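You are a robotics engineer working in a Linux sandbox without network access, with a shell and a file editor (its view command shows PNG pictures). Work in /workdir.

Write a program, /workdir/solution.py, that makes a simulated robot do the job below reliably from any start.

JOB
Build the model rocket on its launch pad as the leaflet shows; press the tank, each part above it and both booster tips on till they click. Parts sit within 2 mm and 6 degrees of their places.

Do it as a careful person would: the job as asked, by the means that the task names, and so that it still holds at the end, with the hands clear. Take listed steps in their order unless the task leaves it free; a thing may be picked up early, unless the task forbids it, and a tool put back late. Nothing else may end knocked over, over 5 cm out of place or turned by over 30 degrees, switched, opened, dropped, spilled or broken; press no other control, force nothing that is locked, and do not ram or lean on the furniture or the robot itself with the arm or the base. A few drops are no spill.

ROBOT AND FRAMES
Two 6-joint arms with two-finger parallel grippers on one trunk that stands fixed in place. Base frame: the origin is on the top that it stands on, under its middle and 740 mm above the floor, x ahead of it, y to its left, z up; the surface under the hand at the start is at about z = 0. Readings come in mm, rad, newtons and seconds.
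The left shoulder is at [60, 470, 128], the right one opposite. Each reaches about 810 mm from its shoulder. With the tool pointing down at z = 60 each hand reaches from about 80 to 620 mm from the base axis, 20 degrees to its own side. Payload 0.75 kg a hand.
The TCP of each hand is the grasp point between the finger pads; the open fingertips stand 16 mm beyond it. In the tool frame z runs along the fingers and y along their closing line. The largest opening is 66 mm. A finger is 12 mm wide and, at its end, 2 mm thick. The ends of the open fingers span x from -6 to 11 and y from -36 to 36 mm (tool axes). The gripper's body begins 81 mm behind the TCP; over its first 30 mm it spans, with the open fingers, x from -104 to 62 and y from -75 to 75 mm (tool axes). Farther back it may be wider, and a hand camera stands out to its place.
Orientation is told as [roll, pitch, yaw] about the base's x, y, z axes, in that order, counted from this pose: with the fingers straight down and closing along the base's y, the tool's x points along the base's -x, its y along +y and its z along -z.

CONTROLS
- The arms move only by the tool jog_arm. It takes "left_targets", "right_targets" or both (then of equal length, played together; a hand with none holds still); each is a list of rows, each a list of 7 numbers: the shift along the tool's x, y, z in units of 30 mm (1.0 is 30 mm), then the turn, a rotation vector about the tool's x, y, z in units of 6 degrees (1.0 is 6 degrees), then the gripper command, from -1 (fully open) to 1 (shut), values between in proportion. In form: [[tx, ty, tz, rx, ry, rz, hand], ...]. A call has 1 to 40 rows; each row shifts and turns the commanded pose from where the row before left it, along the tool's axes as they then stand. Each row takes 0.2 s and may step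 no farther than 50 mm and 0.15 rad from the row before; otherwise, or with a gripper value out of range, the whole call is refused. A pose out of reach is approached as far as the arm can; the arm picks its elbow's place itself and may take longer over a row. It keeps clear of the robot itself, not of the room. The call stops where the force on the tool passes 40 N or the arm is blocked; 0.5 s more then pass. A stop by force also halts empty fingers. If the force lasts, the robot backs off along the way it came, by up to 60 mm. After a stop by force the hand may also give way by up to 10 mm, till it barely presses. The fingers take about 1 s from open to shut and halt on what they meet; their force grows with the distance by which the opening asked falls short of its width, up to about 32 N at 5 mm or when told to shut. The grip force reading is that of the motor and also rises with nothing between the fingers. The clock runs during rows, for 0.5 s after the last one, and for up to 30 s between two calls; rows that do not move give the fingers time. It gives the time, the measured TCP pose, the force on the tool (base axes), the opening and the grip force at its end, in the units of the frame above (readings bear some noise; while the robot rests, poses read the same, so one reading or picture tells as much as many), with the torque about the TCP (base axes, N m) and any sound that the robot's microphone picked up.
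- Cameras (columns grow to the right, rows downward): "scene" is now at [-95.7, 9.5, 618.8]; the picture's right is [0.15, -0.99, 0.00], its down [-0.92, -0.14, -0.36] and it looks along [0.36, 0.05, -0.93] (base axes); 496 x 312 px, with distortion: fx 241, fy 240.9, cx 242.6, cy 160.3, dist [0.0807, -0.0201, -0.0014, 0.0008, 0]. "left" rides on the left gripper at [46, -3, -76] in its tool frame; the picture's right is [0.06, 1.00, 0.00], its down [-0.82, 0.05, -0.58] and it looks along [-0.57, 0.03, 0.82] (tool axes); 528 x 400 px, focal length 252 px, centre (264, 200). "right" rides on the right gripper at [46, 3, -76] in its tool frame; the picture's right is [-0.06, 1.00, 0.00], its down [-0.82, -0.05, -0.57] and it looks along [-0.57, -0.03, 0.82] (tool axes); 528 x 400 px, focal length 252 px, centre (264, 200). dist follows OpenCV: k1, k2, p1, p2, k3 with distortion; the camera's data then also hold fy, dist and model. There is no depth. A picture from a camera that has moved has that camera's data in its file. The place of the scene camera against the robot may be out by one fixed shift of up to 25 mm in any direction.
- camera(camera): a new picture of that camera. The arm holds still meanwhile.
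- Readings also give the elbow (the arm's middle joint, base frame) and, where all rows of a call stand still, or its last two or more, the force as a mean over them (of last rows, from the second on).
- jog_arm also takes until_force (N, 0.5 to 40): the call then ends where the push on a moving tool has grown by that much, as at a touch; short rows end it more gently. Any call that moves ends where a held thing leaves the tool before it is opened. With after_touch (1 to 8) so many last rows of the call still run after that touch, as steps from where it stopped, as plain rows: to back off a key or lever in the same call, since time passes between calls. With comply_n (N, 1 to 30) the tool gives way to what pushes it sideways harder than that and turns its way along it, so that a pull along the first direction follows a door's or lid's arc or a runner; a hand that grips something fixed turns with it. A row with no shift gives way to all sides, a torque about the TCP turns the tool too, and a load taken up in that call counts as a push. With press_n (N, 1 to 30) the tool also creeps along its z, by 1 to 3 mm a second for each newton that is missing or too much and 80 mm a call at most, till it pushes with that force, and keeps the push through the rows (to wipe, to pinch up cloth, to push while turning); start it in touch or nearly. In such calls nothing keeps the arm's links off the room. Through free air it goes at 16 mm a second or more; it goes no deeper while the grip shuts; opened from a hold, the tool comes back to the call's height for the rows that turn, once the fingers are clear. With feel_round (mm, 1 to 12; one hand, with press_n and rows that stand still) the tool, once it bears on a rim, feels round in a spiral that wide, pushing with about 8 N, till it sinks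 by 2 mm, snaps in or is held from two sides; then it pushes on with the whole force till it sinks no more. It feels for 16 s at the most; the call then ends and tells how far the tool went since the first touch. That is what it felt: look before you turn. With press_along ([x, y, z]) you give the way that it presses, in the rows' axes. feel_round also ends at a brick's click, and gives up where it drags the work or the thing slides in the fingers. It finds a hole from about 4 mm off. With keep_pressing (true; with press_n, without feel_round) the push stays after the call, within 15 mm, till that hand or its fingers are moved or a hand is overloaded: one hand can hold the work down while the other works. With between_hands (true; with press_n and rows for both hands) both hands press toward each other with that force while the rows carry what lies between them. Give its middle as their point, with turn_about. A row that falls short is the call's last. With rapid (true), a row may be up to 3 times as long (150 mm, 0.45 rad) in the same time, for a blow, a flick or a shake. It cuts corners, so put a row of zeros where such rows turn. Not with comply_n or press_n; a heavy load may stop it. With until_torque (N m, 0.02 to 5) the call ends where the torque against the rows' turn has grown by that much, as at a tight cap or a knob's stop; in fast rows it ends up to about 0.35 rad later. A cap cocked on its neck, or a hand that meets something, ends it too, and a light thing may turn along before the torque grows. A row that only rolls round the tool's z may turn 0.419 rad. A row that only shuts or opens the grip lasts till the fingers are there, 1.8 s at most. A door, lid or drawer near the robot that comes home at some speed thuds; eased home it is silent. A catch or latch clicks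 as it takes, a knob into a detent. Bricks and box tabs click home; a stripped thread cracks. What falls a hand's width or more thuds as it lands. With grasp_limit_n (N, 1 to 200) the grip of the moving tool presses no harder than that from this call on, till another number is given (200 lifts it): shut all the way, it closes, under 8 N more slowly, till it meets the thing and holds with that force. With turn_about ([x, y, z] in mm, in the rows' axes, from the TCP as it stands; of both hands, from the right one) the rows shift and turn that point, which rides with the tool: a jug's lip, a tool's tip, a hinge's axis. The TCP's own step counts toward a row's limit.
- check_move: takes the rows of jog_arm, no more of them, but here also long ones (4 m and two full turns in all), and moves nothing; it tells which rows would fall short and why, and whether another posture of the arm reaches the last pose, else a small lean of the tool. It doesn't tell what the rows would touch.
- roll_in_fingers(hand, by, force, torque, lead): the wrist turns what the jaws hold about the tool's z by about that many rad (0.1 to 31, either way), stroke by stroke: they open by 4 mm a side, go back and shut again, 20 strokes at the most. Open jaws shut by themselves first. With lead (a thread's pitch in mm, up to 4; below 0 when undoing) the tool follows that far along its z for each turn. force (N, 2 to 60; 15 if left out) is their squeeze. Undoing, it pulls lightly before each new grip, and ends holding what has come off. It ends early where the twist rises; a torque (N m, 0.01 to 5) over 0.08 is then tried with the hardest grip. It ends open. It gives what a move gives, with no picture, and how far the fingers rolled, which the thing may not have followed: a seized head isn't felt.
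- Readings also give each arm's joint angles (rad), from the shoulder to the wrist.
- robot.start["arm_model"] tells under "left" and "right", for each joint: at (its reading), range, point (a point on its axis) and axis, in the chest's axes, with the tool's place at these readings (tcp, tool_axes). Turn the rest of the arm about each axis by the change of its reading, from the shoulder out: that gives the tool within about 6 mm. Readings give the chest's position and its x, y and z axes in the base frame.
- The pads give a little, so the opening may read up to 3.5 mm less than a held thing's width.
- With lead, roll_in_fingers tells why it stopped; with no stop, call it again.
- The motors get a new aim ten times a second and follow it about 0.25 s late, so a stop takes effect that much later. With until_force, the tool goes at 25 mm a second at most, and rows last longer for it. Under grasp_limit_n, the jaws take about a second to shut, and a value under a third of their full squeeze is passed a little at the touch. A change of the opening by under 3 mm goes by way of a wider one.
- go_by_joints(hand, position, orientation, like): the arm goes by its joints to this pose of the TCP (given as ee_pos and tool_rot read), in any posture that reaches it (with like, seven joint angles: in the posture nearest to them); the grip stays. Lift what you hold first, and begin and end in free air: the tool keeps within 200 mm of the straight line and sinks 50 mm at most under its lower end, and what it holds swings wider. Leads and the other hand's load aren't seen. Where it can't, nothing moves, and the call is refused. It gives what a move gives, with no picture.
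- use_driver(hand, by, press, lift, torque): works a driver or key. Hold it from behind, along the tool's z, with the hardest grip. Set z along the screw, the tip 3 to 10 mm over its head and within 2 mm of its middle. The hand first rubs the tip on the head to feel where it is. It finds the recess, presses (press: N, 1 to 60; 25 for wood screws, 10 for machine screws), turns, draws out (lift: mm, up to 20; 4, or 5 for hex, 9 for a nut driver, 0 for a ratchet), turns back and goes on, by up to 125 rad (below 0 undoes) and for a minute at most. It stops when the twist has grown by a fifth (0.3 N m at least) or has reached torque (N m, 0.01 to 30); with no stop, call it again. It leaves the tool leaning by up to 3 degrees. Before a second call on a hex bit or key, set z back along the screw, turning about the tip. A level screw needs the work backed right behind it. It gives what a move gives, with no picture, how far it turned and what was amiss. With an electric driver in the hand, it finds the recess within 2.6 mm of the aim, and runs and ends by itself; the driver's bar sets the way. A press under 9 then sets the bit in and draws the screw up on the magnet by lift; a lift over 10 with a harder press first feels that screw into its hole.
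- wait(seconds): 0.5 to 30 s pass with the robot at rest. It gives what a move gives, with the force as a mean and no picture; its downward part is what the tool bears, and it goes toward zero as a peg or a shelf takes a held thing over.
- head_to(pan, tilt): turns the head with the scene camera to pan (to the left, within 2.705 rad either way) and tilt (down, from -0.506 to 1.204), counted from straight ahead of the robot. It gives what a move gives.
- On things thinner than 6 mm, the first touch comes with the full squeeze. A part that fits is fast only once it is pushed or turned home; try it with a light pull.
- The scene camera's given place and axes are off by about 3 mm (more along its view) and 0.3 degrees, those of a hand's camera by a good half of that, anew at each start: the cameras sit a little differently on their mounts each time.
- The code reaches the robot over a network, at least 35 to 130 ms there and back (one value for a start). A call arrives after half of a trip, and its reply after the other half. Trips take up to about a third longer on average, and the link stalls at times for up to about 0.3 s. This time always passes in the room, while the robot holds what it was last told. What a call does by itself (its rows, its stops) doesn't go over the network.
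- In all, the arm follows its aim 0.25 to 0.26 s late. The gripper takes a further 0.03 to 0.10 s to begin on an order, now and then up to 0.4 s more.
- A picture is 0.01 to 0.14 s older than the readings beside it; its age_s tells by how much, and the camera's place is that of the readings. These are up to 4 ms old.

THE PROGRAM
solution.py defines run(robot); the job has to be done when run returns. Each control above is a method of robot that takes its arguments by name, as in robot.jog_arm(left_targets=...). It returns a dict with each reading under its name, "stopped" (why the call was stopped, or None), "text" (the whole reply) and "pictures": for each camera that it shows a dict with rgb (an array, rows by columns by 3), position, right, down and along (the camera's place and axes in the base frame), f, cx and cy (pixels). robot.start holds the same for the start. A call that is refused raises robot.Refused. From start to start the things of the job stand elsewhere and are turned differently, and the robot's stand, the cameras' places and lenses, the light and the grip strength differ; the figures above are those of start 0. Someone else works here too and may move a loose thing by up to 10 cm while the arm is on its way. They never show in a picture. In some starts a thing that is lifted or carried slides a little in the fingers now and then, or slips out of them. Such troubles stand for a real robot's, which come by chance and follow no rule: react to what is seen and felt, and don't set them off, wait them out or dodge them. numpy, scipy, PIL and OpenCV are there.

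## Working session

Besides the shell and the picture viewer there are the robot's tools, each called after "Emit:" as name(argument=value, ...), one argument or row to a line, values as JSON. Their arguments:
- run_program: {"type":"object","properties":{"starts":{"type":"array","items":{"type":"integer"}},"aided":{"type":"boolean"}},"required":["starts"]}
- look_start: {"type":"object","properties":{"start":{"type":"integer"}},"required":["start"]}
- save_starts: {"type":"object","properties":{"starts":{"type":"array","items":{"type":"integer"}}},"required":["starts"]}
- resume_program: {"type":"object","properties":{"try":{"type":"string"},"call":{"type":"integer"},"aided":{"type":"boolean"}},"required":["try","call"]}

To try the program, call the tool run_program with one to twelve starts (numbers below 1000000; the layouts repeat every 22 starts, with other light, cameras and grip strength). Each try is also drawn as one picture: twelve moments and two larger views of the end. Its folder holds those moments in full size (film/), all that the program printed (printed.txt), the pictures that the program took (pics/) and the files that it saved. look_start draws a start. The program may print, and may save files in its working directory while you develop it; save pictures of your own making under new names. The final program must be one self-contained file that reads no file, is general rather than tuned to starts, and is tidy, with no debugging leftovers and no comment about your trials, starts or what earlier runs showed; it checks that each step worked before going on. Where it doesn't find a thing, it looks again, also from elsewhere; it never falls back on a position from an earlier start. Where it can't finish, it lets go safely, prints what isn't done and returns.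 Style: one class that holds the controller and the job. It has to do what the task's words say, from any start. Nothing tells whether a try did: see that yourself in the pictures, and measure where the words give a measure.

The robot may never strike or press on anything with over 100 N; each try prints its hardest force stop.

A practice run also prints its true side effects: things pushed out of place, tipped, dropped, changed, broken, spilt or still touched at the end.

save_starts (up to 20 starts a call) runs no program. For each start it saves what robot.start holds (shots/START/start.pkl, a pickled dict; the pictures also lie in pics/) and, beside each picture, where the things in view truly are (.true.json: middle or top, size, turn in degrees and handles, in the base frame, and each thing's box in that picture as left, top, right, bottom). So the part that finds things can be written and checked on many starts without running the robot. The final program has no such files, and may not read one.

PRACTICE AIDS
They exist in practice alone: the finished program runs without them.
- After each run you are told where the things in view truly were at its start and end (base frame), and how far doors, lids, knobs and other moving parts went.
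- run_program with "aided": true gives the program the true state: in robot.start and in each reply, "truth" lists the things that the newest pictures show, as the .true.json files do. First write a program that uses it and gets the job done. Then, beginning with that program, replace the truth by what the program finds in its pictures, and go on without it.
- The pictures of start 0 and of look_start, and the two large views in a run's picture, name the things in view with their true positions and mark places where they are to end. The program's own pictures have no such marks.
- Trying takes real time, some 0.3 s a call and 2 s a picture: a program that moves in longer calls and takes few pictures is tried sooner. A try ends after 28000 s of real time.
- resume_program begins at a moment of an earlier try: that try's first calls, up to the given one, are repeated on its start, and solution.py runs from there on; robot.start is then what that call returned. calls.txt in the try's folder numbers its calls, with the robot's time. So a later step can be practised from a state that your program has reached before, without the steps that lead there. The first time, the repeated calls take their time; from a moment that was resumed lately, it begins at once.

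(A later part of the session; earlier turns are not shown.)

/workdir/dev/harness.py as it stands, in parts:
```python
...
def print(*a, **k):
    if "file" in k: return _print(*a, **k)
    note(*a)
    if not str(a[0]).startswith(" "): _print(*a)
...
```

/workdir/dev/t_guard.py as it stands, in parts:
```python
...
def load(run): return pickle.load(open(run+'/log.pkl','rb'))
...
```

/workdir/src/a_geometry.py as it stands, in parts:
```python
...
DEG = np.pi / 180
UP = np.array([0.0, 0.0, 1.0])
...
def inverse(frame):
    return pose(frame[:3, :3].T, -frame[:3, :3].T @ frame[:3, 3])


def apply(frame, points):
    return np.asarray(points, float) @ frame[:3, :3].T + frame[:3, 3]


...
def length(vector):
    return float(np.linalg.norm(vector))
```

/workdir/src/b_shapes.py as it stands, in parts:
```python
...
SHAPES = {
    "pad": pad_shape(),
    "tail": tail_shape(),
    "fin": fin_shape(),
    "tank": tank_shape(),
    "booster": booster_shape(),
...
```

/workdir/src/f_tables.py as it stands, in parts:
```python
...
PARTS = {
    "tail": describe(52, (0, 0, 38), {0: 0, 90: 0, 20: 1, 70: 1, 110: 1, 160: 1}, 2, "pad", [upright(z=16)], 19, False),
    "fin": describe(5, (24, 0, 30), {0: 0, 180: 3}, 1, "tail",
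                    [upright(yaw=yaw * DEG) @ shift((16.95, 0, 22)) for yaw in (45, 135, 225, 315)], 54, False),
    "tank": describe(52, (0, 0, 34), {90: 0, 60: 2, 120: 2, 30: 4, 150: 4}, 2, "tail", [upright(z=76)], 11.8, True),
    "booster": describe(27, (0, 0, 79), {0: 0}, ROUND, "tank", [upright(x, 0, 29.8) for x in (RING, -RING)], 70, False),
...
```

View /workdir/pics/show.png

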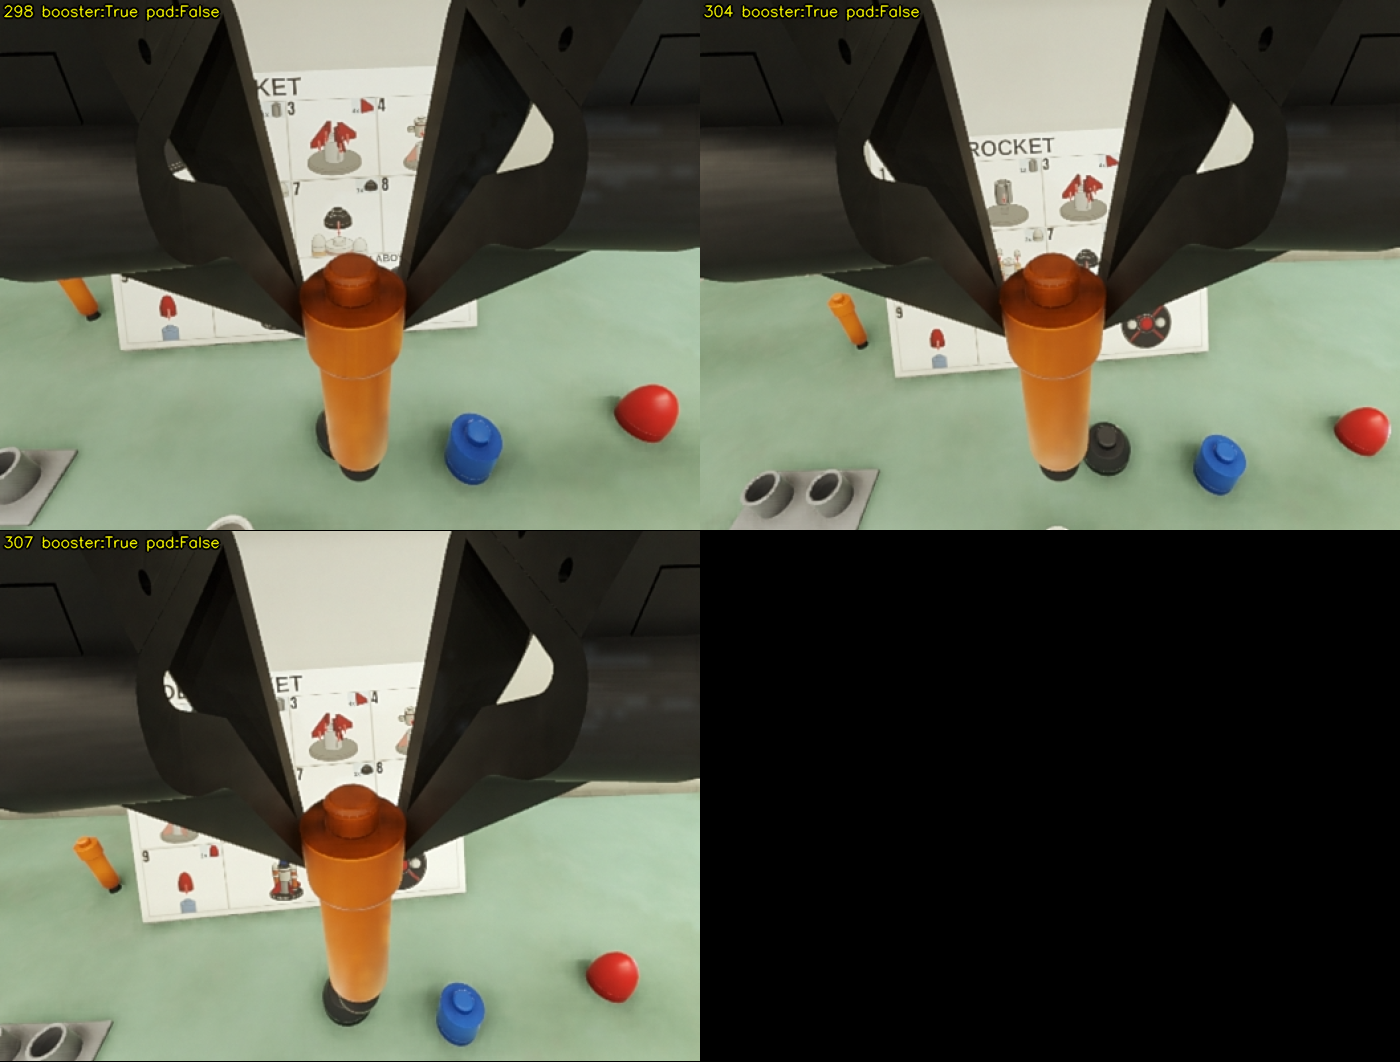

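```bash
cd /workdir/dev; cat > t_sight.py <<'EOF'
from util import *
rows=[]
for f in sorted(glob.glob('/workdir/runs/0[12][157]_*/log.pkl')):
    if '011_' in f: continue
    try: log=pickle.load(open(f,'rb'))
    except Exception as e: print(f,e); continue
    for e in log:
        if e[0]=='fit' and e[2]=='locate' and e[3]['kind']=='pad' and e[3]['held']:
            r=e[3]; H=max([35]+[m[1][2,3]+SHAPES[m[0]].height for m in r['mounted']])
            l=apply(inverse(r['cam']),apply(r['frame'],UP*H)); g=r['held'][1]
            foot=apply(inverse(r['frame']),(r['tool']@g)[:3,3])
            rows.append((f.split('/')[3],e[1],r['held'][0],-l[1]/l[2],l[0]/l[2],r['ok'],r['fit'].matched if r['ok'] else 0,np.arctan2(-g[0,2],-g[2,2])/DEG,length(foot[:2])))
pickle.dump(rows,open('/tmp/sight.pkl','wb'))
for k in PARTS:
    R=[r for r in rows if r[2]==k]; out=''
    for lo,hi in ((-1,.3),(.3,.45),(.45,.55),(.55,.62),(.62,.7),(.7,.8),(.8,5)):
        q=[r for r in R if lo<=r[3]<hi]
        out+=f" | {lo}: "+(f"{sum(r[5] for r in q)}/{len(q)} m{np.median([r[6] for r in q]):.0f}" if q else '-')
    print(k,out)
EOF
python t_sight.py; for r in 47 70 59 72; do echo "== $r"; grep -n "Setback\|slide.*False\|click.*False\|\] ! .*reach\|landing" ../runs/021_start$r/trace.txt | cut -c1-210; done; grep -c "slide.*False\|click.*False" ../runs/021*/trace.txt
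```

```text
tail  | -1: 8/8 m51 | 0.3: 60/60 m112 | 0.45: 4/4 m118 | 0.55: - | 0.62: - | 0.7: - | 0.8: -
fin  | -1: 17/22 m253 | 0.3: 0/3 m0 | 0.45: 30/32 m313 | 0.55: 97/97 m265 | 0.62: 114/114 m253 | 0.7: 51/51 m237 | 0.8: 16/16 m198
tank  | -1: 22/22 m234 | 0.3: 38/38 m393 | 0.45: 2/2 m409 | 0.55: - | 0.62: - | 0.7: - | 0.8: -
booster  | -1: 138/138 m409 | 0.3: 12/12 m523 | 0.45: 8/8 m415 | 0.55: 5/5 m343 | 0.62: 3/3 m249 | 0.7: 23/23 m179 | 0.8: 18/119 m0
tip  | -1: 78/78 m416 | 0.3: - | 0.45: - | 0.55: 6/6 m523 | 0.62: 21/21 m217 | 0.7: 11/11 m413 | 0.8: 7/7 m335
adapter  | -1: 37/37 m399 | 0.3: 21/21 m405 | 0.45: - | 0.55: - | 0.62: - | 0.7: - | 0.8: -
upper stage  | -1: 24/24 m453 | 0.3: 28/28 m566 | 0.45: 6/6 m446 | 0.55: - | 0.62: - | 0.7: - | 0.8: -
nose  | -1: 32/32 m498 | 0.3: 25/25 m530 | 0.45: 1/1 m258 | 0.55: - | 0.62: - | 0.7: - | 0.8: -
== 47
117:[166 t232]  slide fin False 52.8
130:[180 t246]  slide fin False 52.9
142:[195 t261]  slide fin False 52.9
158:[214 t280]  slide fin False 52.1
173:[232 t298]  slide fin False 50.5
187:[249 t315]  slide fin False 54.8
190:[252 t317]  landing tilt 0 lean -16
192:[265 t341] Setback: the fin does not go on.
245:[351 t455] Setback: the tank is not where it was.
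== 70
124:[182 t244]  slide fin False 53.1
136:[193 t254]  slide fin False 53.3
149:[206 t266]  slide fin False 53.0
161:[219 t279]  slide fin False 52.7
173:[233 t292]  slide fin False 52.9
188:[248 t306]  slide fin False 52.2
191:[251 t308]  landing tilt 0 lean -6
193:[262 t327] Setback: the fin does not go on.
252:[362 t455]  landing tilt 0 lean 0
254:[375 t480] Setback: the tank is not in the fingers as it was.
== 59
93:[137 t198]  slide fin False 52.9
170:[251 t347] Setback: the right arm stopped short.
== 72
28:[31 t52] ! jog_arm None ["right hand out of reach, approached as far as the arm can: row 9 (row 9: the arm would meet the robot's body; short by 10.0 mm and 0.0 rad)"]
29:[32 t53] Setback: the right arm stopped short.
165:[236 t334]  landing tilt 0 lean -0
167:[245 t350] Setback: the fin needs another grip to reach its seat.
../runs/021_start45/trace.txt:2
../runs/021_start47/trace.txt:6
../runs/021_start52/trace.txt:0
../runs/021_start53/trace.txt:6
../runs/021_start56/trace.txt:1
../runs/021_start57/trace.txt:0
../runs/021_start58/trace.txt:0
../runs/021_start59/trace.txt:1
../runs/021_start60/trace.txt:0
../runs/021_start66/trace.txt:0
../runs/021_start70/trace.txt:6
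../runs/021_start72/trace.txt:0
```

```bash
cd /workdir; ls; ls old; cp -r src old/src_021; wc -l src/*; cat dev/build.sh
```

```text
dev
old
pics
runs
shots
solution.py
src
start0
src_012
src_014
src_015
src_017
src_019
src_020
   81 src/a_geometry.py
  249 src/b_shapes.py
  188 src/c_vision.py
  119 src/d_colour.py
   91 src/e_kinematics.py
  186 src/f_tables.py
  224 src/g_class1.py
  251 src/g_class2.py
   95 src/g_class3.py
  267 src/g_class4.py
 1751 total
#!/bin/bash
# usage: build.sh final | dev [run call]
cd /workdir
cat src/*.py > solution.py
if [ "$1" != final ]; then
  if [ -n "$2" ]; then echo "RESUME = ('$2', $3)" >> solution.py; else echo "RESUME = None" >> solution.py; fi
  cat dev/harness.py >> solution.py
  [ -f dev/extra.py ] && cat dev/extra.py >> solution.py
fi
python -c "import ast;ast.parse(open('solution.py').read())" && wc -l solution.py
```

```bash
cd /workdir; cat src/f_tables.py src/g_class3.py
```

```text
# --------------------------------------------------------------------------------- clearance

PINCH = np.array([5.0, 0.0, 8.0])        # where the pads hold a part, in the tool frame
BODY_BALLS = np.array([(0, 54, -93, 24), (0, -54, -93, 24), (0, 25, -96, 28), (0, -25, -96, 28), (46, 8, -82, 18),
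                       (46, -8, -82, 18), (-50, 0, -109, 16), (-88, 0, -114, 20), (0, 0, -110, 42),
                       (0, 0, -141, 37), (0, 0, -170, 35), (0, 0, -200, 35)], float)
FOREARM_RADIUS = 35


def hand_balls(opening):
    """The gripper as balls (x, y, z, radius) in the tool frame."""
    points = []
    for side in (1, -1):
        end, middle, *root = finger_corners(opening, side)
        points += [*np.linspace(end + 1.5 * UP, middle, 8), *np.linspace(*root, 3)]
    points = np.array(points)
    points = np.vstack([*points, *(points[:, :2] + points[:, 2:]) / 2])
    return np.vstack([np.c_[points, np.zeros(len(points))], BODY_BALLS])


def table_distance(balls):
    """The least height of some balls; bare points, as the fingertips, may go down to the table."""
    return (balls[:, 2] - balls[:, 3] + 8 * (balls[:, 3] == 0)).min()


def placed(frame, balls):
    return np.c_[apply(frame, balls[:, :3]), balls[:, 3]]


def beyond(*excesses):
    """The distance of points from a solid, given how far they lie outside each of its bounds."""
    return np.linalg.norm(np.maximum(excesses, 0), axis=0) + np.minimum(np.max(excesses, 0), 0)


def robot_distance(balls, shoulders):
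    """The least distance of some balls from the camera's mast and head and the bases of the arms."""
    x, y, z, radii = balls.T
    distances = [np.hypot(0.93 * (x - 13 + 0.35 * np.maximum(z - 70, 0)), y) - 20,
                 beyond(np.hypot(x, y) - 55, z - 56), np.linalg.norm([x + 120, y, z - 631], axis=0) - 74]
    for shoulder in shoulders:
        ahead, aside = x - shoulder[0], y - shoulder[1]
        for radius, top in ((114, 89), (59, 136), (45, 175)):
            distances.append(beyond(np.hypot(ahead, aside) - radius, z - top))
        distances.append(beyond(np.abs(ahead + 123) - 72, np.abs(aside) - 66, z - 98))
    return (np.min(distances, 0) - radii).min()


def shape_distance(shape, frame, balls):
    """The least distance between a shape and some balls; far ones count as 50 mm."""
    local = apply(inverse(frame), balls[:, :3])
    near = np.linalg.norm(local - shape.middle, axis=1) - balls[:, 3] < shape.radius + 50
    if not near.any():
        return 50.0
    return min(((local[near] @ solid[:, :3].T + solid[:, 3]).max(1) - balls[near, 3]).min() for solid in shape.solids)


# ----------------------------------------------------------------------------------- the job

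def describe(width, hold, turns, symmetry, base, seats, entry, clicks):
    """How a part is gripped and where it goes.

    width: across the fingers; hold: the point to pinch; turns: the hand's turns about the part
    (degrees) with their costs; symmetry: in how many turns it looks the same; base: what it goes
    on; seats: its frames on the pad; entry: how far above its seat it first meets the base;
    clicks: whether it is pressed on.
    """
    return Record(width=width, hold=hold, turns=turns, symmetry=symmetry, base=base, seats=seats, entry=entry,
                  clicks=clicks, leans=dict.fromkeys((0, 10, -10, 20, -20, 30, -30, 40, 50, 60), 0), pinch=PINCH,
                  landings=[0])


def describe_fallen(kind, tilts, steady, hinge=(1, 0, 0), **changes):
    """How a part that has fallen over may lie, and how it is then gripped to stand it up.

    tilts: its rests, as turns about the hinge; steady: from what tilt it drops back onto its
    foot (degrees). Failing that, it is first laid down in a handier way.
    """
    part = Record(**vars(PARTS[kind]) | dict(turns={0: 0}, symmetry=1 if kind == "fin" else ROUND) | changes)
    part.kind, part.leans, part.landings = kind, {}, [*range(0, steady + 1, 5), 90]
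    part.rests = [resting(SHAPES[kind], rot(np.multiply(hinge, tilt * DEG))) for tilt in tilts]
    for lean, side in product((*range(35, 65, 5), *range(70, 141, 10)), (1, -1)):
        rest = landing(part, SHAPES[kind], inverse(grasp_frame(part, min(part.turns), side * (lean + 1))))
        part.leans[side * lean] = max(lean - 40, 0) / 8 + 4 * is_fallen(rest)
    return part


def grasp_frame(part, turn, lean):
    """The tool in the part's frame; a positive lean brings the camera's side down."""
    turned = rot(UP * turn * DEG) @ rot((0, -lean * DEG, 0)) @ TOOL_DOWN
    return pose(turned, part.hold) @ shift(-np.array(part.pinch))


def is_fallen(frame):
    return frame[2, 2] < 0.5


def resting(shape, turn):
    """The frame of a shape that is turned like this and set on the table, its middle over the origin."""
    return pose(turn, (*-turn[:2] @ shape.middle, -(shape.corners @ turn[2]).min()))


def landing(part, shape, grip):
    """How a held part is to meet the table: as near to upright as leaves room for the hand."""
    hinge = -grip[1, :3] * np.sign(grip[0, 2])
    for tilt in part.landings:
        rest = resting(shape, rot(hinge * tilt * DEG))
        tool = rest @ inverse(grip)
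        if tool[2, 2] < -0.55 and table_distance(placed(tool, hand_balls(part.width + 12))) > 6:
            break
    return rest


ROUND = 24
PARTS = {
    "tail": describe(52, (0, 0, 38), {0: 0, 90: 0, 20: 1, 70: 1, 110: 1, 160: 1}, 2, "pad", [upright(z=16)], 19, False),
    "fin": describe(5, (24, 0, 30), {0: 0, 180: 3}, 1, "tail",
                    [upright(yaw=yaw * DEG) @ shift((16.95, 0, 22)) for yaw in (45, 135, 225, 315)], 54, False),
    "tank": describe(52, (0, 0, 34), {90: 0, 60: 2, 120: 2, 30: 4, 150: 4}, 2, "tail", [upright(z=76)], 11.8, True),
    "booster": describe(27, (0, 0, 79), {0: 0}, ROUND, "tank", [upright(x, 0, 29.8) for x in (RING, -RING)], 70, False),
    "tip": describe(27, (0, 0, 11), {0: 0}, ROUND, "booster", [upright(x, 0, 117.8) for x in (RING, -RING)], 8.3, True),
    "adapter": describe(52, (0, 0, 11.5), {0: 0}, ROUND, "tank", [upright(z=134)], 9, True),
    "upper stage": describe(38, (0, 0, 20), {0: 0}, ROUND, "adapter", [upright(z=156)], 9, True),
    "nose": describe(38, (0, 0, 12.5), {0: 0}, ROUND, "upper stage", [upright(z=196)], 9, True),
}
FALLEN = [
    describe_fallen("tail", (90, 180), 20),
    describe_fallen("fin", (90, -90), 0, width=50, hold=(25, 0, 12), pinch=(5.5, 0, 14.5), turns={90: 0, 270: 0}),
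    describe_fallen("fin", (-90,), 10, (0, 1, 0), hold=(26, 0, 24), turns={0: 0, 180: 0}),
    describe_fallen("fin", (137,), 40, (0, 1, 0), width=10, hold=(3, 0, 24), turns={0: 0, 180: 0}),
    describe_fallen("tank", (90, 180), 20, hold=(0, 0, 40)),
    describe_fallen("booster", (87,), 0),
    describe_fallen("tip", (104,), 25),
    describe_fallen("adapter", (120, 137, 180), 45, hold=(0, 0, 7)),
    describe_fallen("upper stage", (90, 180), 20),
    describe_fallen("nose", (102,), 20),
]
ROUND_KINDS = [kind for kind, each in PARTS.items() if each.symmetry == ROUND]
SCENE_SLOTS = slice(36, 39)              # the filter holds 18 errors of each arm, then this camera's shift
TABLE_AREA = (-130, 520, -480, 480)
SCENE_ORDER = ("leaflet", "pad", "tank", "rack", "tail", "stand", "booster", "booster",
               "upper stage", "nose", "adapter", "tip", "tip")
SCENE_TURNS = {"leaflet": range(-48, 49, 4), "tank": range(0, 180, 12), "stand": range(0, 180, 12),
               "rack": range(0, 360, 8), "fin": range(0, 360, 15)}
SWEEP = [(x, y) for y in (0, 180, -180, 340, -340) for x in (290, 90)]
FREE_SPOTS = [upright(x, y) for x in range(90, 391, 50) for y in range(-270, 271, 45)]
ASIDES = [np.zeros(3)] * 2 + [rot(UP * turn * DEG) @ (1.8, 0, 0) for turn in (0, 180, 90, 270)]
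CARRYING_HEIGHT = 110                    # clears the tallest loose part, wherever it has been put
REGRIP_COST = 8
ATTEMPTS = 20


def all_rests(thing):
    return [resting(thing.shape, np.eye(3))] + [rest for way in FALLEN if way.kind == thing.kind for rest in way.rests]


def handling(thing):
    """The description of a part that suits the way in which it rests."""
    if not is_fallen(thing.frame):
        return PARTS[thing.kind]
    return max((way for way in FALLEN if way.kind == thing.kind),
               key=lambda way: max(rest[2, :3] @ thing.frame[2, :3] for rest in way.rests))


def turned_frames(count):
    return [upright(yaw=2 * np.pi * index / count) for index in range(count)]


def slack(thing, frame):
    """How far a part that has fallen may be from this rest, as a covariance about its origin."""
    lever = carried_to(-frame[:3, :3] @ thing.shape.middle)
    roll = np.r_[0, 0, 0, frame[:3, 2]] * {"tail": 0.5, "tank": 0.15}.get(thing.kind, 0)
    return (lever @ variances(0, 0, 2.5, 0.06, 0.06, 0.05) @ lever.T + np.outer(roll, roll)) * is_fallen(frame)


def middle_of(thing):
    return apply(thing.frame, thing.shape.middle)


def top_of(thing):
    return apply(thing.frame, thing.shape.corners)[:, 2].max()


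def heading(tool):
    return np.arctan2(-tool[0, 1], tool[1, 1])


    # -------------------------------------------------------------------------------- planning

    def reach_cost(self, arm, tool, rise):
        """The strain of holding the tool here and `rise` above, or infinity if out of reach."""
        joints, spare = backward(arm, tool)
        above, spare_above = backward(arm, shift(UP * rise) @ tool)
        spare = min(spare, spare_above)
        if spare < 8 or not (self.within_limits(arm, joints) and self.within_limits(arm, above)):
            return np.inf
        slant = np.arccos(np.clip(-tool[2, 2], -1, 1))
        mishaps = sum(np.abs(joints - earlier).max() < 0.22 for earlier in arm.mishaps)
        return (2 * max(1 - spare / 70, 0) ** 2 + 0.08 * joints[5] ** 2 + 3 * max(abs(joints[5]) - 2.7, 0)
                + 2.5 * slant ** 2 + 0.5 * joints[3] ** 2 + 3 * mishaps)

    def best_turn(self, arm, station, grasp, bound=np.inf):
        """Of the turns that a station allows, the best to hold a part in: (cost, the part's frame)."""
        frames = [station.frame @ turned for turned in turned_frames(station.turns * (bound > 0))]
        costs = [self.reach_cost(arm, each @ grasp, station.rise) for each in frames]
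        best = (np.inf, None)
        for index in np.argsort(costs):
            if costs[index] >= min(best[0], bound):
                break
            tools = [shift(UP * up) @ frames[index] @ grasp for up in (0, station.rise / 2)]
            gap = min(self.clearance(arm, joints_for(arm, tool)[0], station.opening) for tool in tools)
            cost = costs[index] + max(7 - gap, 0) ** 2 / 8 + 3 * max(2 - gap, 0)
            if cost < best[0]:
                best = (cost, frames[index])
        return best

    def table_station(self, part, frame):
        return Record(frame=frame, turns=part.symmetry, rise=40, opening=min(part.width + 20, FULL_OPENING))

    def seat_station(self, part, seat):
        frame = self.rocket.frame @ seat
        return Record(frame=frame, turns=part.symmetry, rise=part.entry + 15, opening=part.width + 10)

    def best_grasp(self, part, stations, arms, bound=np.inf):
        """The arm and grasp that serve all stations best; the grasp is told for the first one."""
        best = Record(cost=np.inf)
        for lean, arm, turn in product(part.leans, arms, part.turns):
            grasp, cost, frames = grasp_frame(part, turn, lean), part.turns[turn] + part.leans[lean], []
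            for station in stations:
                strain, frame = self.best_turn(arm, station, grasp, bound - cost)
                cost, frames = cost + strain, frames + [frame]
                if cost >= bound:
                    break
            else:
                best, bound = Record(cost=cost, arm=arm, grasp=inverse(stations[0].frame) @ frames[0] @ grasp), cost
        return best

    def plan_for(self, thing, seat, arms):
        """The best way to take a part to a seat: in one go, or else by way of a new grip."""
        standing, fallen, thing.part = PARTS[thing.kind], is_fallen(thing.frame), handling(thing)
        source, goal = self.table_station(thing.part, thing.frame), self.seat_station(standing, seat)
        plan, regrip = Record(cost=np.inf) if fallen else self.best_grasp(standing, [source, goal], arms), False
        if plan.cost > REGRIP_COST:
            first = self.best_grasp(thing.part, [source], arms)
            first.cost += REGRIP_COST + self.best_grasp(standing, [goal], self.arms).cost
            if first.cost < plan.cost:
                plan, regrip = first, True
        plan.thing, plan.seat, plan.regrip = thing, seat, regrip
        return plan

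    def plan(self, kind):
        """The next part of a kind with its seat, chosen so that the others can follow."""
        things = [thing for thing in self.things if thing.kind == kind]
        seats = [seat for seat in PARTS[kind].seats if not any(np.allclose(seat, each.seat) for each in self.mounted)]
        plans = [[self.plan_for(thing, seat, self.arms) for seat in seats] for thing in things]
        rows, columns = linear_sum_assignment([[min(plan.cost, 1e3) for plan in row] for row in plans])
        return min((plans[row][column] for row, column in zip(rows, columns)),
                   key=lambda plan: (plan.thing.seat is None, plan.cost))

    def free_spot(self, arm):
        """The tool frame that puts the held part on a clear spot, turned to suit the next grip."""
        thing, standing, best = arm.held, PARTS[arm.held.kind], (np.inf, None)
        rest = landing(thing.part, thing.shape, arm.grip)
        wanted = self.best_grasp(standing, [self.seat_station(standing, thing.seat)], self.arms)
        for spot, turned in product(FREE_SPOTS, turned_frames(ROUND)):
            frame, cost = spot @ turned @ rest, length((spot - self.rocket.frame)[:2, 3]) / 150
            station = Record(frame=frame, turns=1, rise=40, opening=thing.part.width + 12)
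            cost += self.best_turn(arm, station, inverse(arm.grip), best[0] - cost)[0]
            if cost < best[0]:
                balls = np.pad(apply(frame, thing.shape.corners), ((0, 0), (0, 1)))
                room = min(shape_distance(each.shape, each.frame, balls) for each in self.others(thing))
                cost += max(35 - room, 0) ** 2 / 50
            if cost < best[0] and is_fallen(rest):
                cost += self.best_grasp(thing.part, [self.table_station(thing.part, frame)], [arm], best[0] - cost).cost
            elif cost < best[0] and wanted.cost < np.inf:
                station = self.table_station(standing, spot @ turned @ resting(thing.shape, np.eye(3)))
                cost += self.best_turn(wanted.arm, station, wanted.grasp, best[0] - cost)[0]
            if cost < best[0]:
                best = (cost, frame @ inverse(arm.grip))
        if best[1] is None:
            raise RuntimeError(f"there is no place to put the {thing.kind} down")
        return best[1]
```

```bash
cd /workdir; cat src/g_class4.py
```

```text
    # ------------------------------------------------------------------- picking and letting go

    def confirm(self, arm, thing, tolerance):
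        """Looks that a thing is still about where it was last seen."""
        before, axis = middle_of(thing), thing.frame[:3, 2]
        found = self.locate(arm, self.hand_view(arm), thing, 30)
        if not found or length(middle_of(thing) - before) > tolerance or length(thing.frame[:3, 2] - axis) > 0.3:
            arm.mishaps.append(arm.joints)
            raise RuntimeError(f"the {thing.kind} is not where it was")

    def pick(self, rough):
        """Finds the part of a plan and grips it; gives the plan as it then stands."""
        arm, thing = rough.arm, rough.thing
        self.find(arm, thing, heading(thing.frame @ rough.grasp))
        plan = self.plan_for(thing, rough.seat, [arm])
        if plan.cost > rough.cost + 4:
            raise RuntimeError(f"the {thing.kind} stands otherwise than was planned for")

        def grasp(rise):
            return shift(UP * rise) @ thing.frame @ plan.grasp @ shift((0, -arm.off_centre, 0))

        rise = top_of(thing) - apply(thing.frame, thing.part.hold)[2] + 20
        opening = self.table_station(thing.part, thing.frame).opening
        self.set_opening(arm, opening)
        self.travel(arm, grasp(rise))
        self.confirm(arm, thing, 16)
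        self.settle(arm, grasp(rise - 6), 2.5)
        self.settle(arm, grasp(0), 1.5)
        self.confirm(arm, thing, 8)
        if length(self.miss(arm, grasp(0))) > 2:
            self.settle(arm, grasp(0), 1.2)
        self.set_opening(arm, 0)
        thing.holder, thing.seat = None, plan.seat
        if not -5 < self.width(arm) - thing.part.width < 2 or self.width(arm) < 2:
            self.set_opening(arm, opening)
            arm.mishaps.append(arm.joints)
            raise RuntimeError(f"the fingers did not get the {thing.kind}")
        grip = inverse(self.tool(arm)) @ thing.frame
        arm.grip = arm.first_grip = shift((0, arm.off_centre - apply(grip, thing.part.hold)[1], 0)) @ grip
        arm.held, thing.tumbled = thing, is_fallen(thing.frame)
        return plan

    def release(self, arm):
        """Opens the fingers and draws the hand up off the part."""
        thing = arm.held
        self.set_opening(arm, thing.part.width + 12)
        arm.held = None
        self.place_roughly(thing, thing.frame, 3, 0.05)
        self.lift(arm, top_of(thing) - apply(thing.frame, thing.part.hold)[2] + 25)
        self.set_opening(arm, FULL_OPENING)

    def set_down(self, arm):
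        """Puts the held part on the table, standing if the grip allows."""
        self.check_grip(arm, self.hand_view(arm))
        thing, target = arm.held, self.free_spot(arm)
        self.travel(arm, shift(UP * 30) @ target)
        self.settle(arm, shift(UP * 1.5) @ target, 2)
        self.press(arm, 8)
        self.press(arm, 0)
        self.release(arm)
        if not is_fallen(thing.frame):
            self.place_roughly(thing, upright(*thing.frame[:2, 3], 0, yaw_between(np.eye(4), thing.frame)), 4, 0.05)

    def give_up_grip(self, arm, reason):
        """Ends an attempt that needs a new grip on the part."""
        if self.holds_something(arm):
            self.set_down(arm)
        raise RuntimeError(reason)

    # ------------------------------------------------------------------------------- mounting

    def base_of(self, thing, seat):
        bases = [each for each in self.mounted if each.kind == thing.part.base]
        return min(bases, key=lambda each: length(each.seat[:3, 3] - seat[:3, 3]), default=None)

    def tool_over(self, arm, seat, height):
        """The tool frame that holds the part that high above its seat, allowing for the base's play."""
        base = self.base_of(arm.held, seat)
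        play = base.frame @ inverse(base.seat) if base else np.eye(4)
        return self.rocket.frame @ shift(UP * height) @ play @ seat @ inverse(arm.grip)

    def height_over(self, arm, seat):
        return self.miss(arm, self.tool_over(arm, seat, 0), arm.grip[:3, 3])[2]

    def look_down(self, arm, seat, radius=0):
        """Measures the held part and the rocket in one picture; tells whether the rocket shows."""
        view, base = self.hand_view(arm), self.base_of(arm.held, seat)
        if not (self.holds_something(arm) and self.check_grip(arm, view)):
            self.give_up_grip(arm, f"the {arm.held.kind} is not in the fingers as it was")
        found = self.locate(arm, view, self.rocket, radius)
        if found and base:
            self.refit(arm, view, base)
        return found

    def approach(self, plan):
        """Carries the held part to above its seat; gives the seat, turned as suits the arm."""
        arm, thing = plan.arm, plan.thing
        above = max(thing.part.entry + 22, self.rocket.shape.height + 12 - plan.seat[2, 3])
        for rise, choice in ((0, 0), (0, 0), (70, -1), (70, 0), (0, 0)):
            cost, frame = self.best_turn(arm, self.seat_station(thing.part, plan.seat), inverse(arm.grip))
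            if plan.regrip or cost > plan.cost + REGRIP_COST:
                self.give_up_grip(arm, f"the {thing.kind} needs another grip to reach its seat")
            seat = inverse(self.rocket.frame) @ frame
            expected = self.tool_over(arm, seat, above)
            offsets = (0,) if thing.kind == "fin" else (65, -65)
            sides = [shift(UP * rise) @ expected @ shift((-8, y, 0)) for y in offsets]
            sides.sort(key=lambda tool: self.reach_cost(arm, tool, 0)
                       + max(15 - self.clearance(arm, joints_for(arm, tool)[0], thing.part.width), 0))
            self.travel(arm, sides[choice])
            if self.look_down(arm, seat, 130):
                change = twist_between(expected, self.tool_over(arm, seat, above))
                if length(change[:3]) < 12 and length(change[3:]) < 0.15:
                    self.glide(arm, self.tool_over(arm, seat, above))
                    return seat
        self.rocket.lost = True
        raise RuntimeError("the launch pad is not to be seen")

    def enter(self, arm, seat, aside):
        """Lowers the held part in small, corrected steps to just inside the mouth of its seat."""
        foot, height = arm.grip[:3, 3], arm.held.part.entry + 3.5

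        def aim(level):
            return shift(aside) @ self.tool_over(arm, seat, level)

        self.settle(arm, aim(height), 0.8, foot)
        self.loosen(self.rocket, (1, 1, 0, 0, 0, 0.02))
        while height > arm.held.part.entry - 3:
            height -= 2 if length(self.miss(arm, aim(0), foot)[:2]) < 0.9 else 1
            self.glide(arm, aim(height))
            self.trim(arm, aim(self.height_over(arm, seat)))

    def click_home(self, arm, seat):
        """Presses ever harder, as long as the part gives way, till it clicks; tells whether it did."""
        for force in (6, 10, 14, 18, 23, 28, 33):
            clicked = "snap" in self.heard
            if not self.press(arm, force) or clicked:
                break
            if "snap" not in self.heard and force > 6 and arm.held.part.entry - self.height_over(arm, seat) < force / 9:
                break
        self.press(arm, 0)
        return "snap" in self.heard

    def slide_home(self, arm, seat):
        """Slides a loose-fitting part down its seat; tells whether it got to the bottom."""
        entry = arm.held.part.entry
        for force in (6, 10):
            if self.height_over(arm, seat) > entry - 2.5:
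                self.press(arm, force)
        arm.goal, arm.push = arm.joints, 0
        for needed, level in ((entry - 1.5, entry - 10), (entry - 6, 2)):
            height = self.height_over(arm, seat)
            if height > needed:
                return False
            self.glide(arm, shift(UP * (level - height)) @ self.tool(arm), step=8)
        self.press(arm, 8)
        self.press(arm, 0)
        return self.height_over(arm, seat) < 7

    def insert(self, arm, seat):
        """Puts the held part on its seat, trying a little to each side where it doesn't go in."""
        part = arm.held.part
        for aside in ASIDES:
            self.settle(arm, self.tool_over(arm, seat, part.entry + 8), 1.5, arm.grip[:3, 3])
            before = self.rocket.frame
            if not self.look_down(arm, seat) or length(twist_between(before, self.rocket.frame)[:3]) > 6:
                arm.mishaps.append(arm.joints)
                raise RuntimeError("the launch pad is not where it was")
            self.heard = ""
            self.enter(arm, seat, aside)
            if self.click_home(arm, seat) if part.clicks else self.slide_home(arm, seat):
                return
            self.lift(arm, part.entry + 8 - self.height_over(arm, seat))
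        arm.mishaps.append(arm.joints)
        self.give_up_grip(arm, f"the {arm.held.kind} does not go on")

    def inspect(self, arm, thing, seat):
        """Looks that a part which doesn't click has stayed on its seat."""
        self.place_on(thing, self.rocket, seat)
        self.loosen(thing, (0, 0, 2, 0.02, 0.02, 0))
        view = self.hand_view(arm)
        self.locate(arm, view, self.rocket)
        if not self.locate(arm, view, thing):
            self.find(arm, thing, heading(self.tool(arm)))
        miss = twist_between(self.rocket.frame @ seat, thing.frame)
        if length(miss[:2]) > 3.5 or miss[2] > 3 or length(miss[3:5]) > 6 * DEG:
            raise RuntimeError(f"the {thing.kind} does not sit right")

    def place(self, plan):
        arm, thing = plan.arm, plan.thing
        seat = self.approach(plan)
        self.insert(arm, seat)
        try:
            self.release(arm)
        finally:
            if thing.part.clicks:
                self.record(plan)
        if not thing.part.clicks:
            self.inspect(arm, thing, seat)
            self.record(plan)

    def record(self, plan):
        """Makes a part one with the rocket."""
        self.things = [each for each in self.things if each is not plan.thing]
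        self.mounted.append(Record(kind=plan.thing.kind, seat=plan.seat, frame=plan.seat))
        members = [(SHAPES[each.kind], each.frame) for each in self.mounted]
        self.rocket.shape = joined([(SHAPES["pad"], np.eye(4))] + members)

    # --------------------------------------------------------------------------------- the job

    def fetch(self, kind):
        """Plans for the next part of a kind and picks it up; a doubtful place is looked at first."""
        plan = self.plan(kind)
        if plan.cost > 2 * REGRIP_COST:
            place = middle_of(plan.thing)
            arm = min(self.arms, key=lambda arm: length(place - arm.shoulder))
            self.find(arm, plan.thing, np.arctan2(*(place - arm.shoulder)[1::-1]))
            self.park(arm)
            plan = self.plan(kind)
        while plan.cost < np.inf and not plan.arm.calibrated:
            self.calibrate(plan.arm)
            plan = self.plan(kind)
        if plan.cost == np.inf:
            raise RuntimeError(f"the {kind} is out of reach")
        return self.pick(plan)

    def mount(self, kind):
        """Puts the next part of a kind on the rocket, starting over after each setback."""
        done, plan = len(self.mounted), None
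        for _ in range(ATTEMPTS):
            try:
                self.survey()
                if not any(arm.held for arm in self.arms):
                    plan = self.fetch(kind)
                    self.lift(plan.arm, 25)
                self.place(plan)
            except self.setbacks as setback:
                print(f"Setback: {setback}.")
            if len(self.mounted) > done:
                return True
        return False

    def withdraw(self, arm):
        """Puts down what the hand still holds and parks it."""
        for _ in range(3):
            try:
                if self.holds_something(arm):
                    self.set_down(arm)
                return self.park(arm)
            except self.setbacks as setback:
                print(f"Setback: {setback}.")

    def build(self):
        """Mounts the parts in the leaflet's order, as far as that goes, and clears the hands away."""
        for arm in self.arms:
            self.get_in_step(arm)
        self.call("head_to", pan=0.0, tilt=1.2)
        missing = [kind for kind, part in PARTS.items() for _ in part.seats]
        while missing and self.mount(missing[0]):
            del missing[0]
        for arm in self.arms:
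            self.withdraw(arm)
        print(f"Not done: {', '.join(missing)}." if missing else "The rocket is built.")


def run(robot):
    cv2.setNumThreads(1)
    RocketBuilder(robot).build()
```

```bash
cd /workdir; cat src/g_class1.py
```

```text
class RocketBuilder:
    """Drives the two arms, keeps track of the things on the table, and builds the rocket."""

    def __init__(self, robot):
        self.robot = robot
        self.setbacks = (RuntimeError, ValueError, cv2.error, robot.Refused)
        self.readings = dict(robot.start)
        self.heard = ""
        self.arms = [self.new_arm(hand, 18 * index) for index, hand in enumerate(("left", "right"))]
        offsets = np.array([0.9, 1.0, 1.0, 2.0, 2.0, 1.5]) * DEG
        flex = np.array([0.01, 1.5, 2.0, 8.0, 8.0, 0.01]) * DEG
        mount = np.array([1.5, 1.5, 1.5, 0.4 * DEG, 0.4 * DEG, 0.4 * DEG])
        self.covariance = variances(*offsets, *flex, *mount, *offsets, *flex, *mount, 14, 14, 14)
        self.scene, self.scene_shift = None, np.zeros(3)
        self.things, self.mounted = [], []
        added = {kind: self.add_thing(kind) for kind in SCENE_ORDER}
        for place in RACK_PLACES:
            self.add_thing("fin", added["rack"], place)
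        self.rocket = added["pad"]

    def new_arm(self, hand, slot):
        model, chest = self.readings["arm_model"][hand], np.array(self.readings["chest position"])
        _, shoulder, elbow, _, wrist, _ = np.array(model["point"])[JOINTS] + chest
        tool = read_frame(self.readings, hand)
        arm = Record(hand=hand, slots=slice(slot, slot + 18), shoulder=shoulder,
                     lengths=[length(elbow - shoulder), length(wrist - elbow), length(model["tcp"] + chest - wrist)],
                     limits=(np.array(model["range"])[JOINTS] + (0.05, -0.05)).T, errors=np.zeros(18),
                     camera=inverse(tool) @ camera_frame(self.readings["pictures"][hand]), off_centre=0.0,
                     direction=np.zeros(6), bias=np.zeros(6), push=0, command=tool, opening=FULL_OPENING,
                     held=None, grip=None, first_grip=None, parked=False, calibrated=False, mishaps=[])
        arm.joints = arm.goal = backward(arm, tool)[0]
        return arm

    # ------------------------------------------------------------------------ moving the arms

    def call(self, control, **arguments):
        """Runs a control of the robot and takes in its readings."""
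        reply = getattr(self.robot, control)(**arguments)
        self.readings.update(reply)
        self.heard += reply["text"]
        for arm in self.arms:
            joints = backward(arm, read_frame(self.readings, arm.hand))[0]
            drift = np.r_[np.zeros(12), np.full(3, 0.5), np.full(3, 0.002)] ** 2 * length(joints - arm.joints)
            self.covariance[arm.slots, arm.slots] += np.diag(drift)
            arm.joints = joints
            if self.holds_something(arm):
                arm.held.frame = self.tool(arm) @ arm.grip
        return reply

    def tool(self, arm):
        return true_tool(arm, arm.joints)[0]

    def width(self, arm):
        return self.readings[f"{arm.hand}_grip_width"]

    def holds_something(self, arm):
        return arm.held is not None and self.width(arm) > 0.4 * arm.held.part.width

    def send(self, arm, frames):
        """Commands these tool frames in turn; tells whether the arm got through them all."""
        steps = [arm.command]
        for frame in frames:
            start, twist = steps[-1], twist_between(steps[-1], frame)
            pieces = int(max(length(twist[:3]) / 48, length(twist[3:]) / 0.145)) + 1
            steps += [nudge(start, twist * (piece + 1) / pieces) for piece in range(pieces)]
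        rows, arm.command = jog_rows(steps, arm.opening), steps[-1]
        for first in range(0, len(rows), 40):
            reply = self.call("jog_arm", **{f"{arm.hand}_targets": rows[first:first + 40]})
            if reply["stopped"] or "out of reach" in reply["text"]:
                self.get_in_step(arm)
                return False
        return True

    def get_in_step(self, arm):
        """Gives the robot an absolute aim; its aim is unknown at the start and wherever it fell short."""
        arm.bias, arm.direction, arm.push, arm.goal = np.zeros(6), np.zeros(6), 0, arm.joints
        arm.command = forward(arm, motor_aim(arm, arm.joints, arm.direction))[0]
        try:
            self.call("go_by_joints", hand=arm.hand, position=arm.command[:3, 3].tolist(),
                      orientation=Rotation.from_matrix(arm.command[:3, :3] @ TOOL_DOWN).as_euler("xyz").tolist(),
                      like=list(self.readings[f"{arm.hand}_joint angles"]))
        except self.robot.Refused:
            arm.command = read_frame(self.readings, arm.hand)

    def follow(self, arm, legs, step=35):
        """Moves along legs (lists of joint readings), easing into and out of each."""
        frames = []
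        for leg in legs:
            leg = np.vstack([arm.goal, np.clip(leg, *arm.limits)])
            tools = [forward(arm, joints)[0] for joints in leg]
            twists = [twist_between(a, b) for a, b in zip(tools, tools[1:])]
            effort = np.cumsum([0] + [max(length(t[:3]) / step, length(t[3:]) / 0.125, 1e-6) for t in twists])
            speeds = np.ones(int(effort[-1]) + 2)
            speeds[0], speeds[-2:] = 0.6, (0.7, 0.3)
            for progress in np.cumsum(speeds) / speeds.sum() * effort[-1]:
                joints = np.array([np.interp(progress, effort, column) for column in leg.T])
                arm.direction = np.clip(arm.direction + (joints - arm.goal) / 0.0015, -1, 1)
                arm.goal = joints
                frames.append(forward(arm, motor_aim(arm, joints, arm.direction))[0])
        arm.parked = False
        if not self.send(arm, frames):
            arm.mishaps.append(legs[-1][-1])
            raise RuntimeError(f"the {arm.hand} arm stopped short")
        arm.goal = arm.joints

    def trim(self, arm, target):
        """Learns how far the joints fell short of a frame, so that the next move makes up for it."""
        short = joints_for(arm, target)[0] - arm.joints
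        arm.bias = np.clip(arm.bias + 0.6 * np.abs(arm.direction) * short, -LARGEST_BIAS, LARGEST_BIAS)
        arm.direction[short * arm.direction < -0.003] = 0

    def line(self, arm, start, end):
        """Joint readings along a straight move of the tool."""
        twist = twist_between(start, end)
        count = int(max(length(twist[:3]) / 20, length(twist[3:]) / 0.15)) + 1
        return [joints_for(arm, nudge(start, twist * (index + 1) / count))[0] for index in range(count)]

    def glide(self, arm, target, step=20):
        self.follow(arm, [self.line(arm, self.tool(arm), target)], step)

    def lift(self, arm, height):
        self.glide(arm, shift(UP * height) @ self.tool(arm))
        self.get_in_step(arm)

    def miss(self, arm, target, point=PINCH):
        return apply(self.tool(arm), point) - apply(target, point)

    def settle(self, arm, target, tolerance, point=PINCH):
        """Glides to a frame and corrects till a point of the tool is that close sideways."""
        for _ in range(5):
            self.glide(arm, target, step=15)
            self.trim(arm, target)
            miss = self.miss(arm, target, point)
            if length(miss[:2]) < tolerance and abs(miss[2]) < tolerance + 1:
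                break

    def press(self, arm, force):
        """Presses the held part straight down; no force leaves it at rest where it has got to."""
        if not (force and arm.push):
            arm.goal = arm.joints
        arm.push, arm.direction = force, np.zeros(6)
        aim = forward(arm, motor_aim(arm, arm.goal, arm.direction))[0]
        return self.send(arm, [nudge(arm.command, twist_between(arm.command, aim) / 2), aim])

    def set_opening(self, arm, opening):
        arm.opening = min(opening, FULL_OPENING)
        if not any(self.send(arm, [arm.command] * 2) for _ in range(3)):
            raise RuntimeError(f"the {arm.hand} fingers were stopped")

    # ------------------------------------------------------------------------- keeping clear

    def clearance(self, arm, joints, opening, load=np.zeros((0, 3))):
        """The least distance from the arm and its load (points in the tool frame) to the room.

        Nearness to the robot itself counts half, as the arm stops short of that by itself.
        """
        tool, places, _ = forward(arm, joints + arm.errors[:6])
        hand = placed(tool, np.vstack([hand_balls(opening), np.pad(load, ((0, 0), (0, 1)))]))
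        forearm = np.c_[np.linspace(places[2], places[4], 10), np.full(10, FOREARM_RADIUS)]
        own = min(robot_distance(hand, [each.shoulder for each in self.arms]), robot_distance(forearm, []))
        return min(table_distance(hand), np.interp(own, (-90, 10, 22), (-43, 7, 22)),
                   *(shape_distance(thing.shape, thing.frame, np.vstack([hand, forearm]))
                     for thing in self.things if thing is not arm.held))

    def within_limits(self, arm, joints):
        return (joints > arm.limits[0]).all() and (joints < arm.limits[1]).all() and joints[4] > SAFE_WRIST_BEND

    def passable(self, arm, legs):
        """Asks the robot whether the arm gets along these legs without meeting the robot itself."""
        path = np.clip(np.vstack(legs), *arm.limits)[::-1]
        frames = [forward(arm, motor_aim(arm, joints, 0))[0] for joints in path[::len(path) // 40 + 1]]
        rows = jog_rows([arm.command] + frames[::-1], arm.opening)
        return "fall short" not in self.robot.check_move(**{f"{arm.hand}_targets": rows})["text"]

    def route(self, arm, target):
        """The way up, across and down to a frame, as low as keeps the arm and its load clear."""
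        load = apply(arm.grip, arm.held.shape.corners[::2]) if arm.held else PINCH[None]
        start, routes = self.tool(arm), []
        high = max(start[2, 3], target[2, 3])
        if length(start[:2, 3] - target[:2, 3]) > 100:
            high = max(high, CARRYING_HEIGHT - (load @ start[2, :3]).min())
        for level in (high, high + 40, high + 90, max(high, 150) + 140):
            ends = [shift(UP * (level - frame[2, 3])) @ frame for frame in (start, target)]
            first, last = (np.clip(joints_for(arm, frame)[0], *arm.limits) for frame in ends)
            drawn_in = np.r_[(first[0] + last[0]) / 2, -0.35, 1.75, 0, 1.7, (first[5] + last[5]) / 2]
            for corners in ([first, last], [first, drawn_in, last])[:2 if level > high else 1]:
                across = np.vstack([np.linspace(a, b, int(np.abs(b - a).dot((20, 15, 15, 3, 8, 3))) + 2)[1:]
                                    for a, b in zip(corners, corners[1:])])
                rise, fall = self.line(arm, start, ends[0]), self.line(arm, ends[1], target)
                gaps = [self.clearance(arm, joints, arm.opening, load) for joints in (rise[-1], *across)]
                detour = level - high + 60 * (len(corners) - 2)
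                legs = [rise, across, fall][int(level < start[2, 3] + 1):2 + int(level > target[2, 3] + 1)]
                free = self.passable(arm, legs)
                routes.append(Record(legs=legs, free=free, merit=min(*gaps, 22) - detour / 40 - 18 * (not free)))
            if max(route.merit for route in routes) >= 22 - (level + 40 - high) / 40:
                break
        return max(routes, key=lambda route: route.merit)

    def travel(self, arm, target):
        self.follow(arm, self.route(arm, target).legs)

    def back_off(self, arm):
        """Takes a step to the side with most room, for a hand that is too near to the robot to rise."""
        tool = self.tool(arm)
        legs = [self.line(arm, tool, shift(apply(turned, (25, 0, 5))) @ tool) for turned in turned_frames(8)]
        merits = [self.clearance(arm, leg[-1], arm.opening) + 40 * self.passable(arm, [leg]) for leg in legs]
        self.follow(arm, [legs[np.argmax(merits)]])

    def park(self, arm):
        """Takes the hand out of the way and out of the scene camera's view of the table."""
        if not arm.parked:
            place = pose(TOOL_DOWN, (arm.shoulder[0] + 230, arm.shoulder[1], 240))
            route = self.route(arm, place)
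            if not route.free and not self.passable(arm, route.legs[:1]):
                self.back_off(arm)
                route = self.route(arm, place)
            self.follow(arm, route.legs)
            arm.parked = True
        if arm.held and not self.holds_something(arm):
            thing, arm.held = arm.held, None
            thing.frame, thing.lost, thing.tumbled = upright(*thing.frame[:2, 3]), True, True
        if not arm.held and arm.opening < FULL_OPENING:
            self.set_opening(arm, FULL_OPENING)
```

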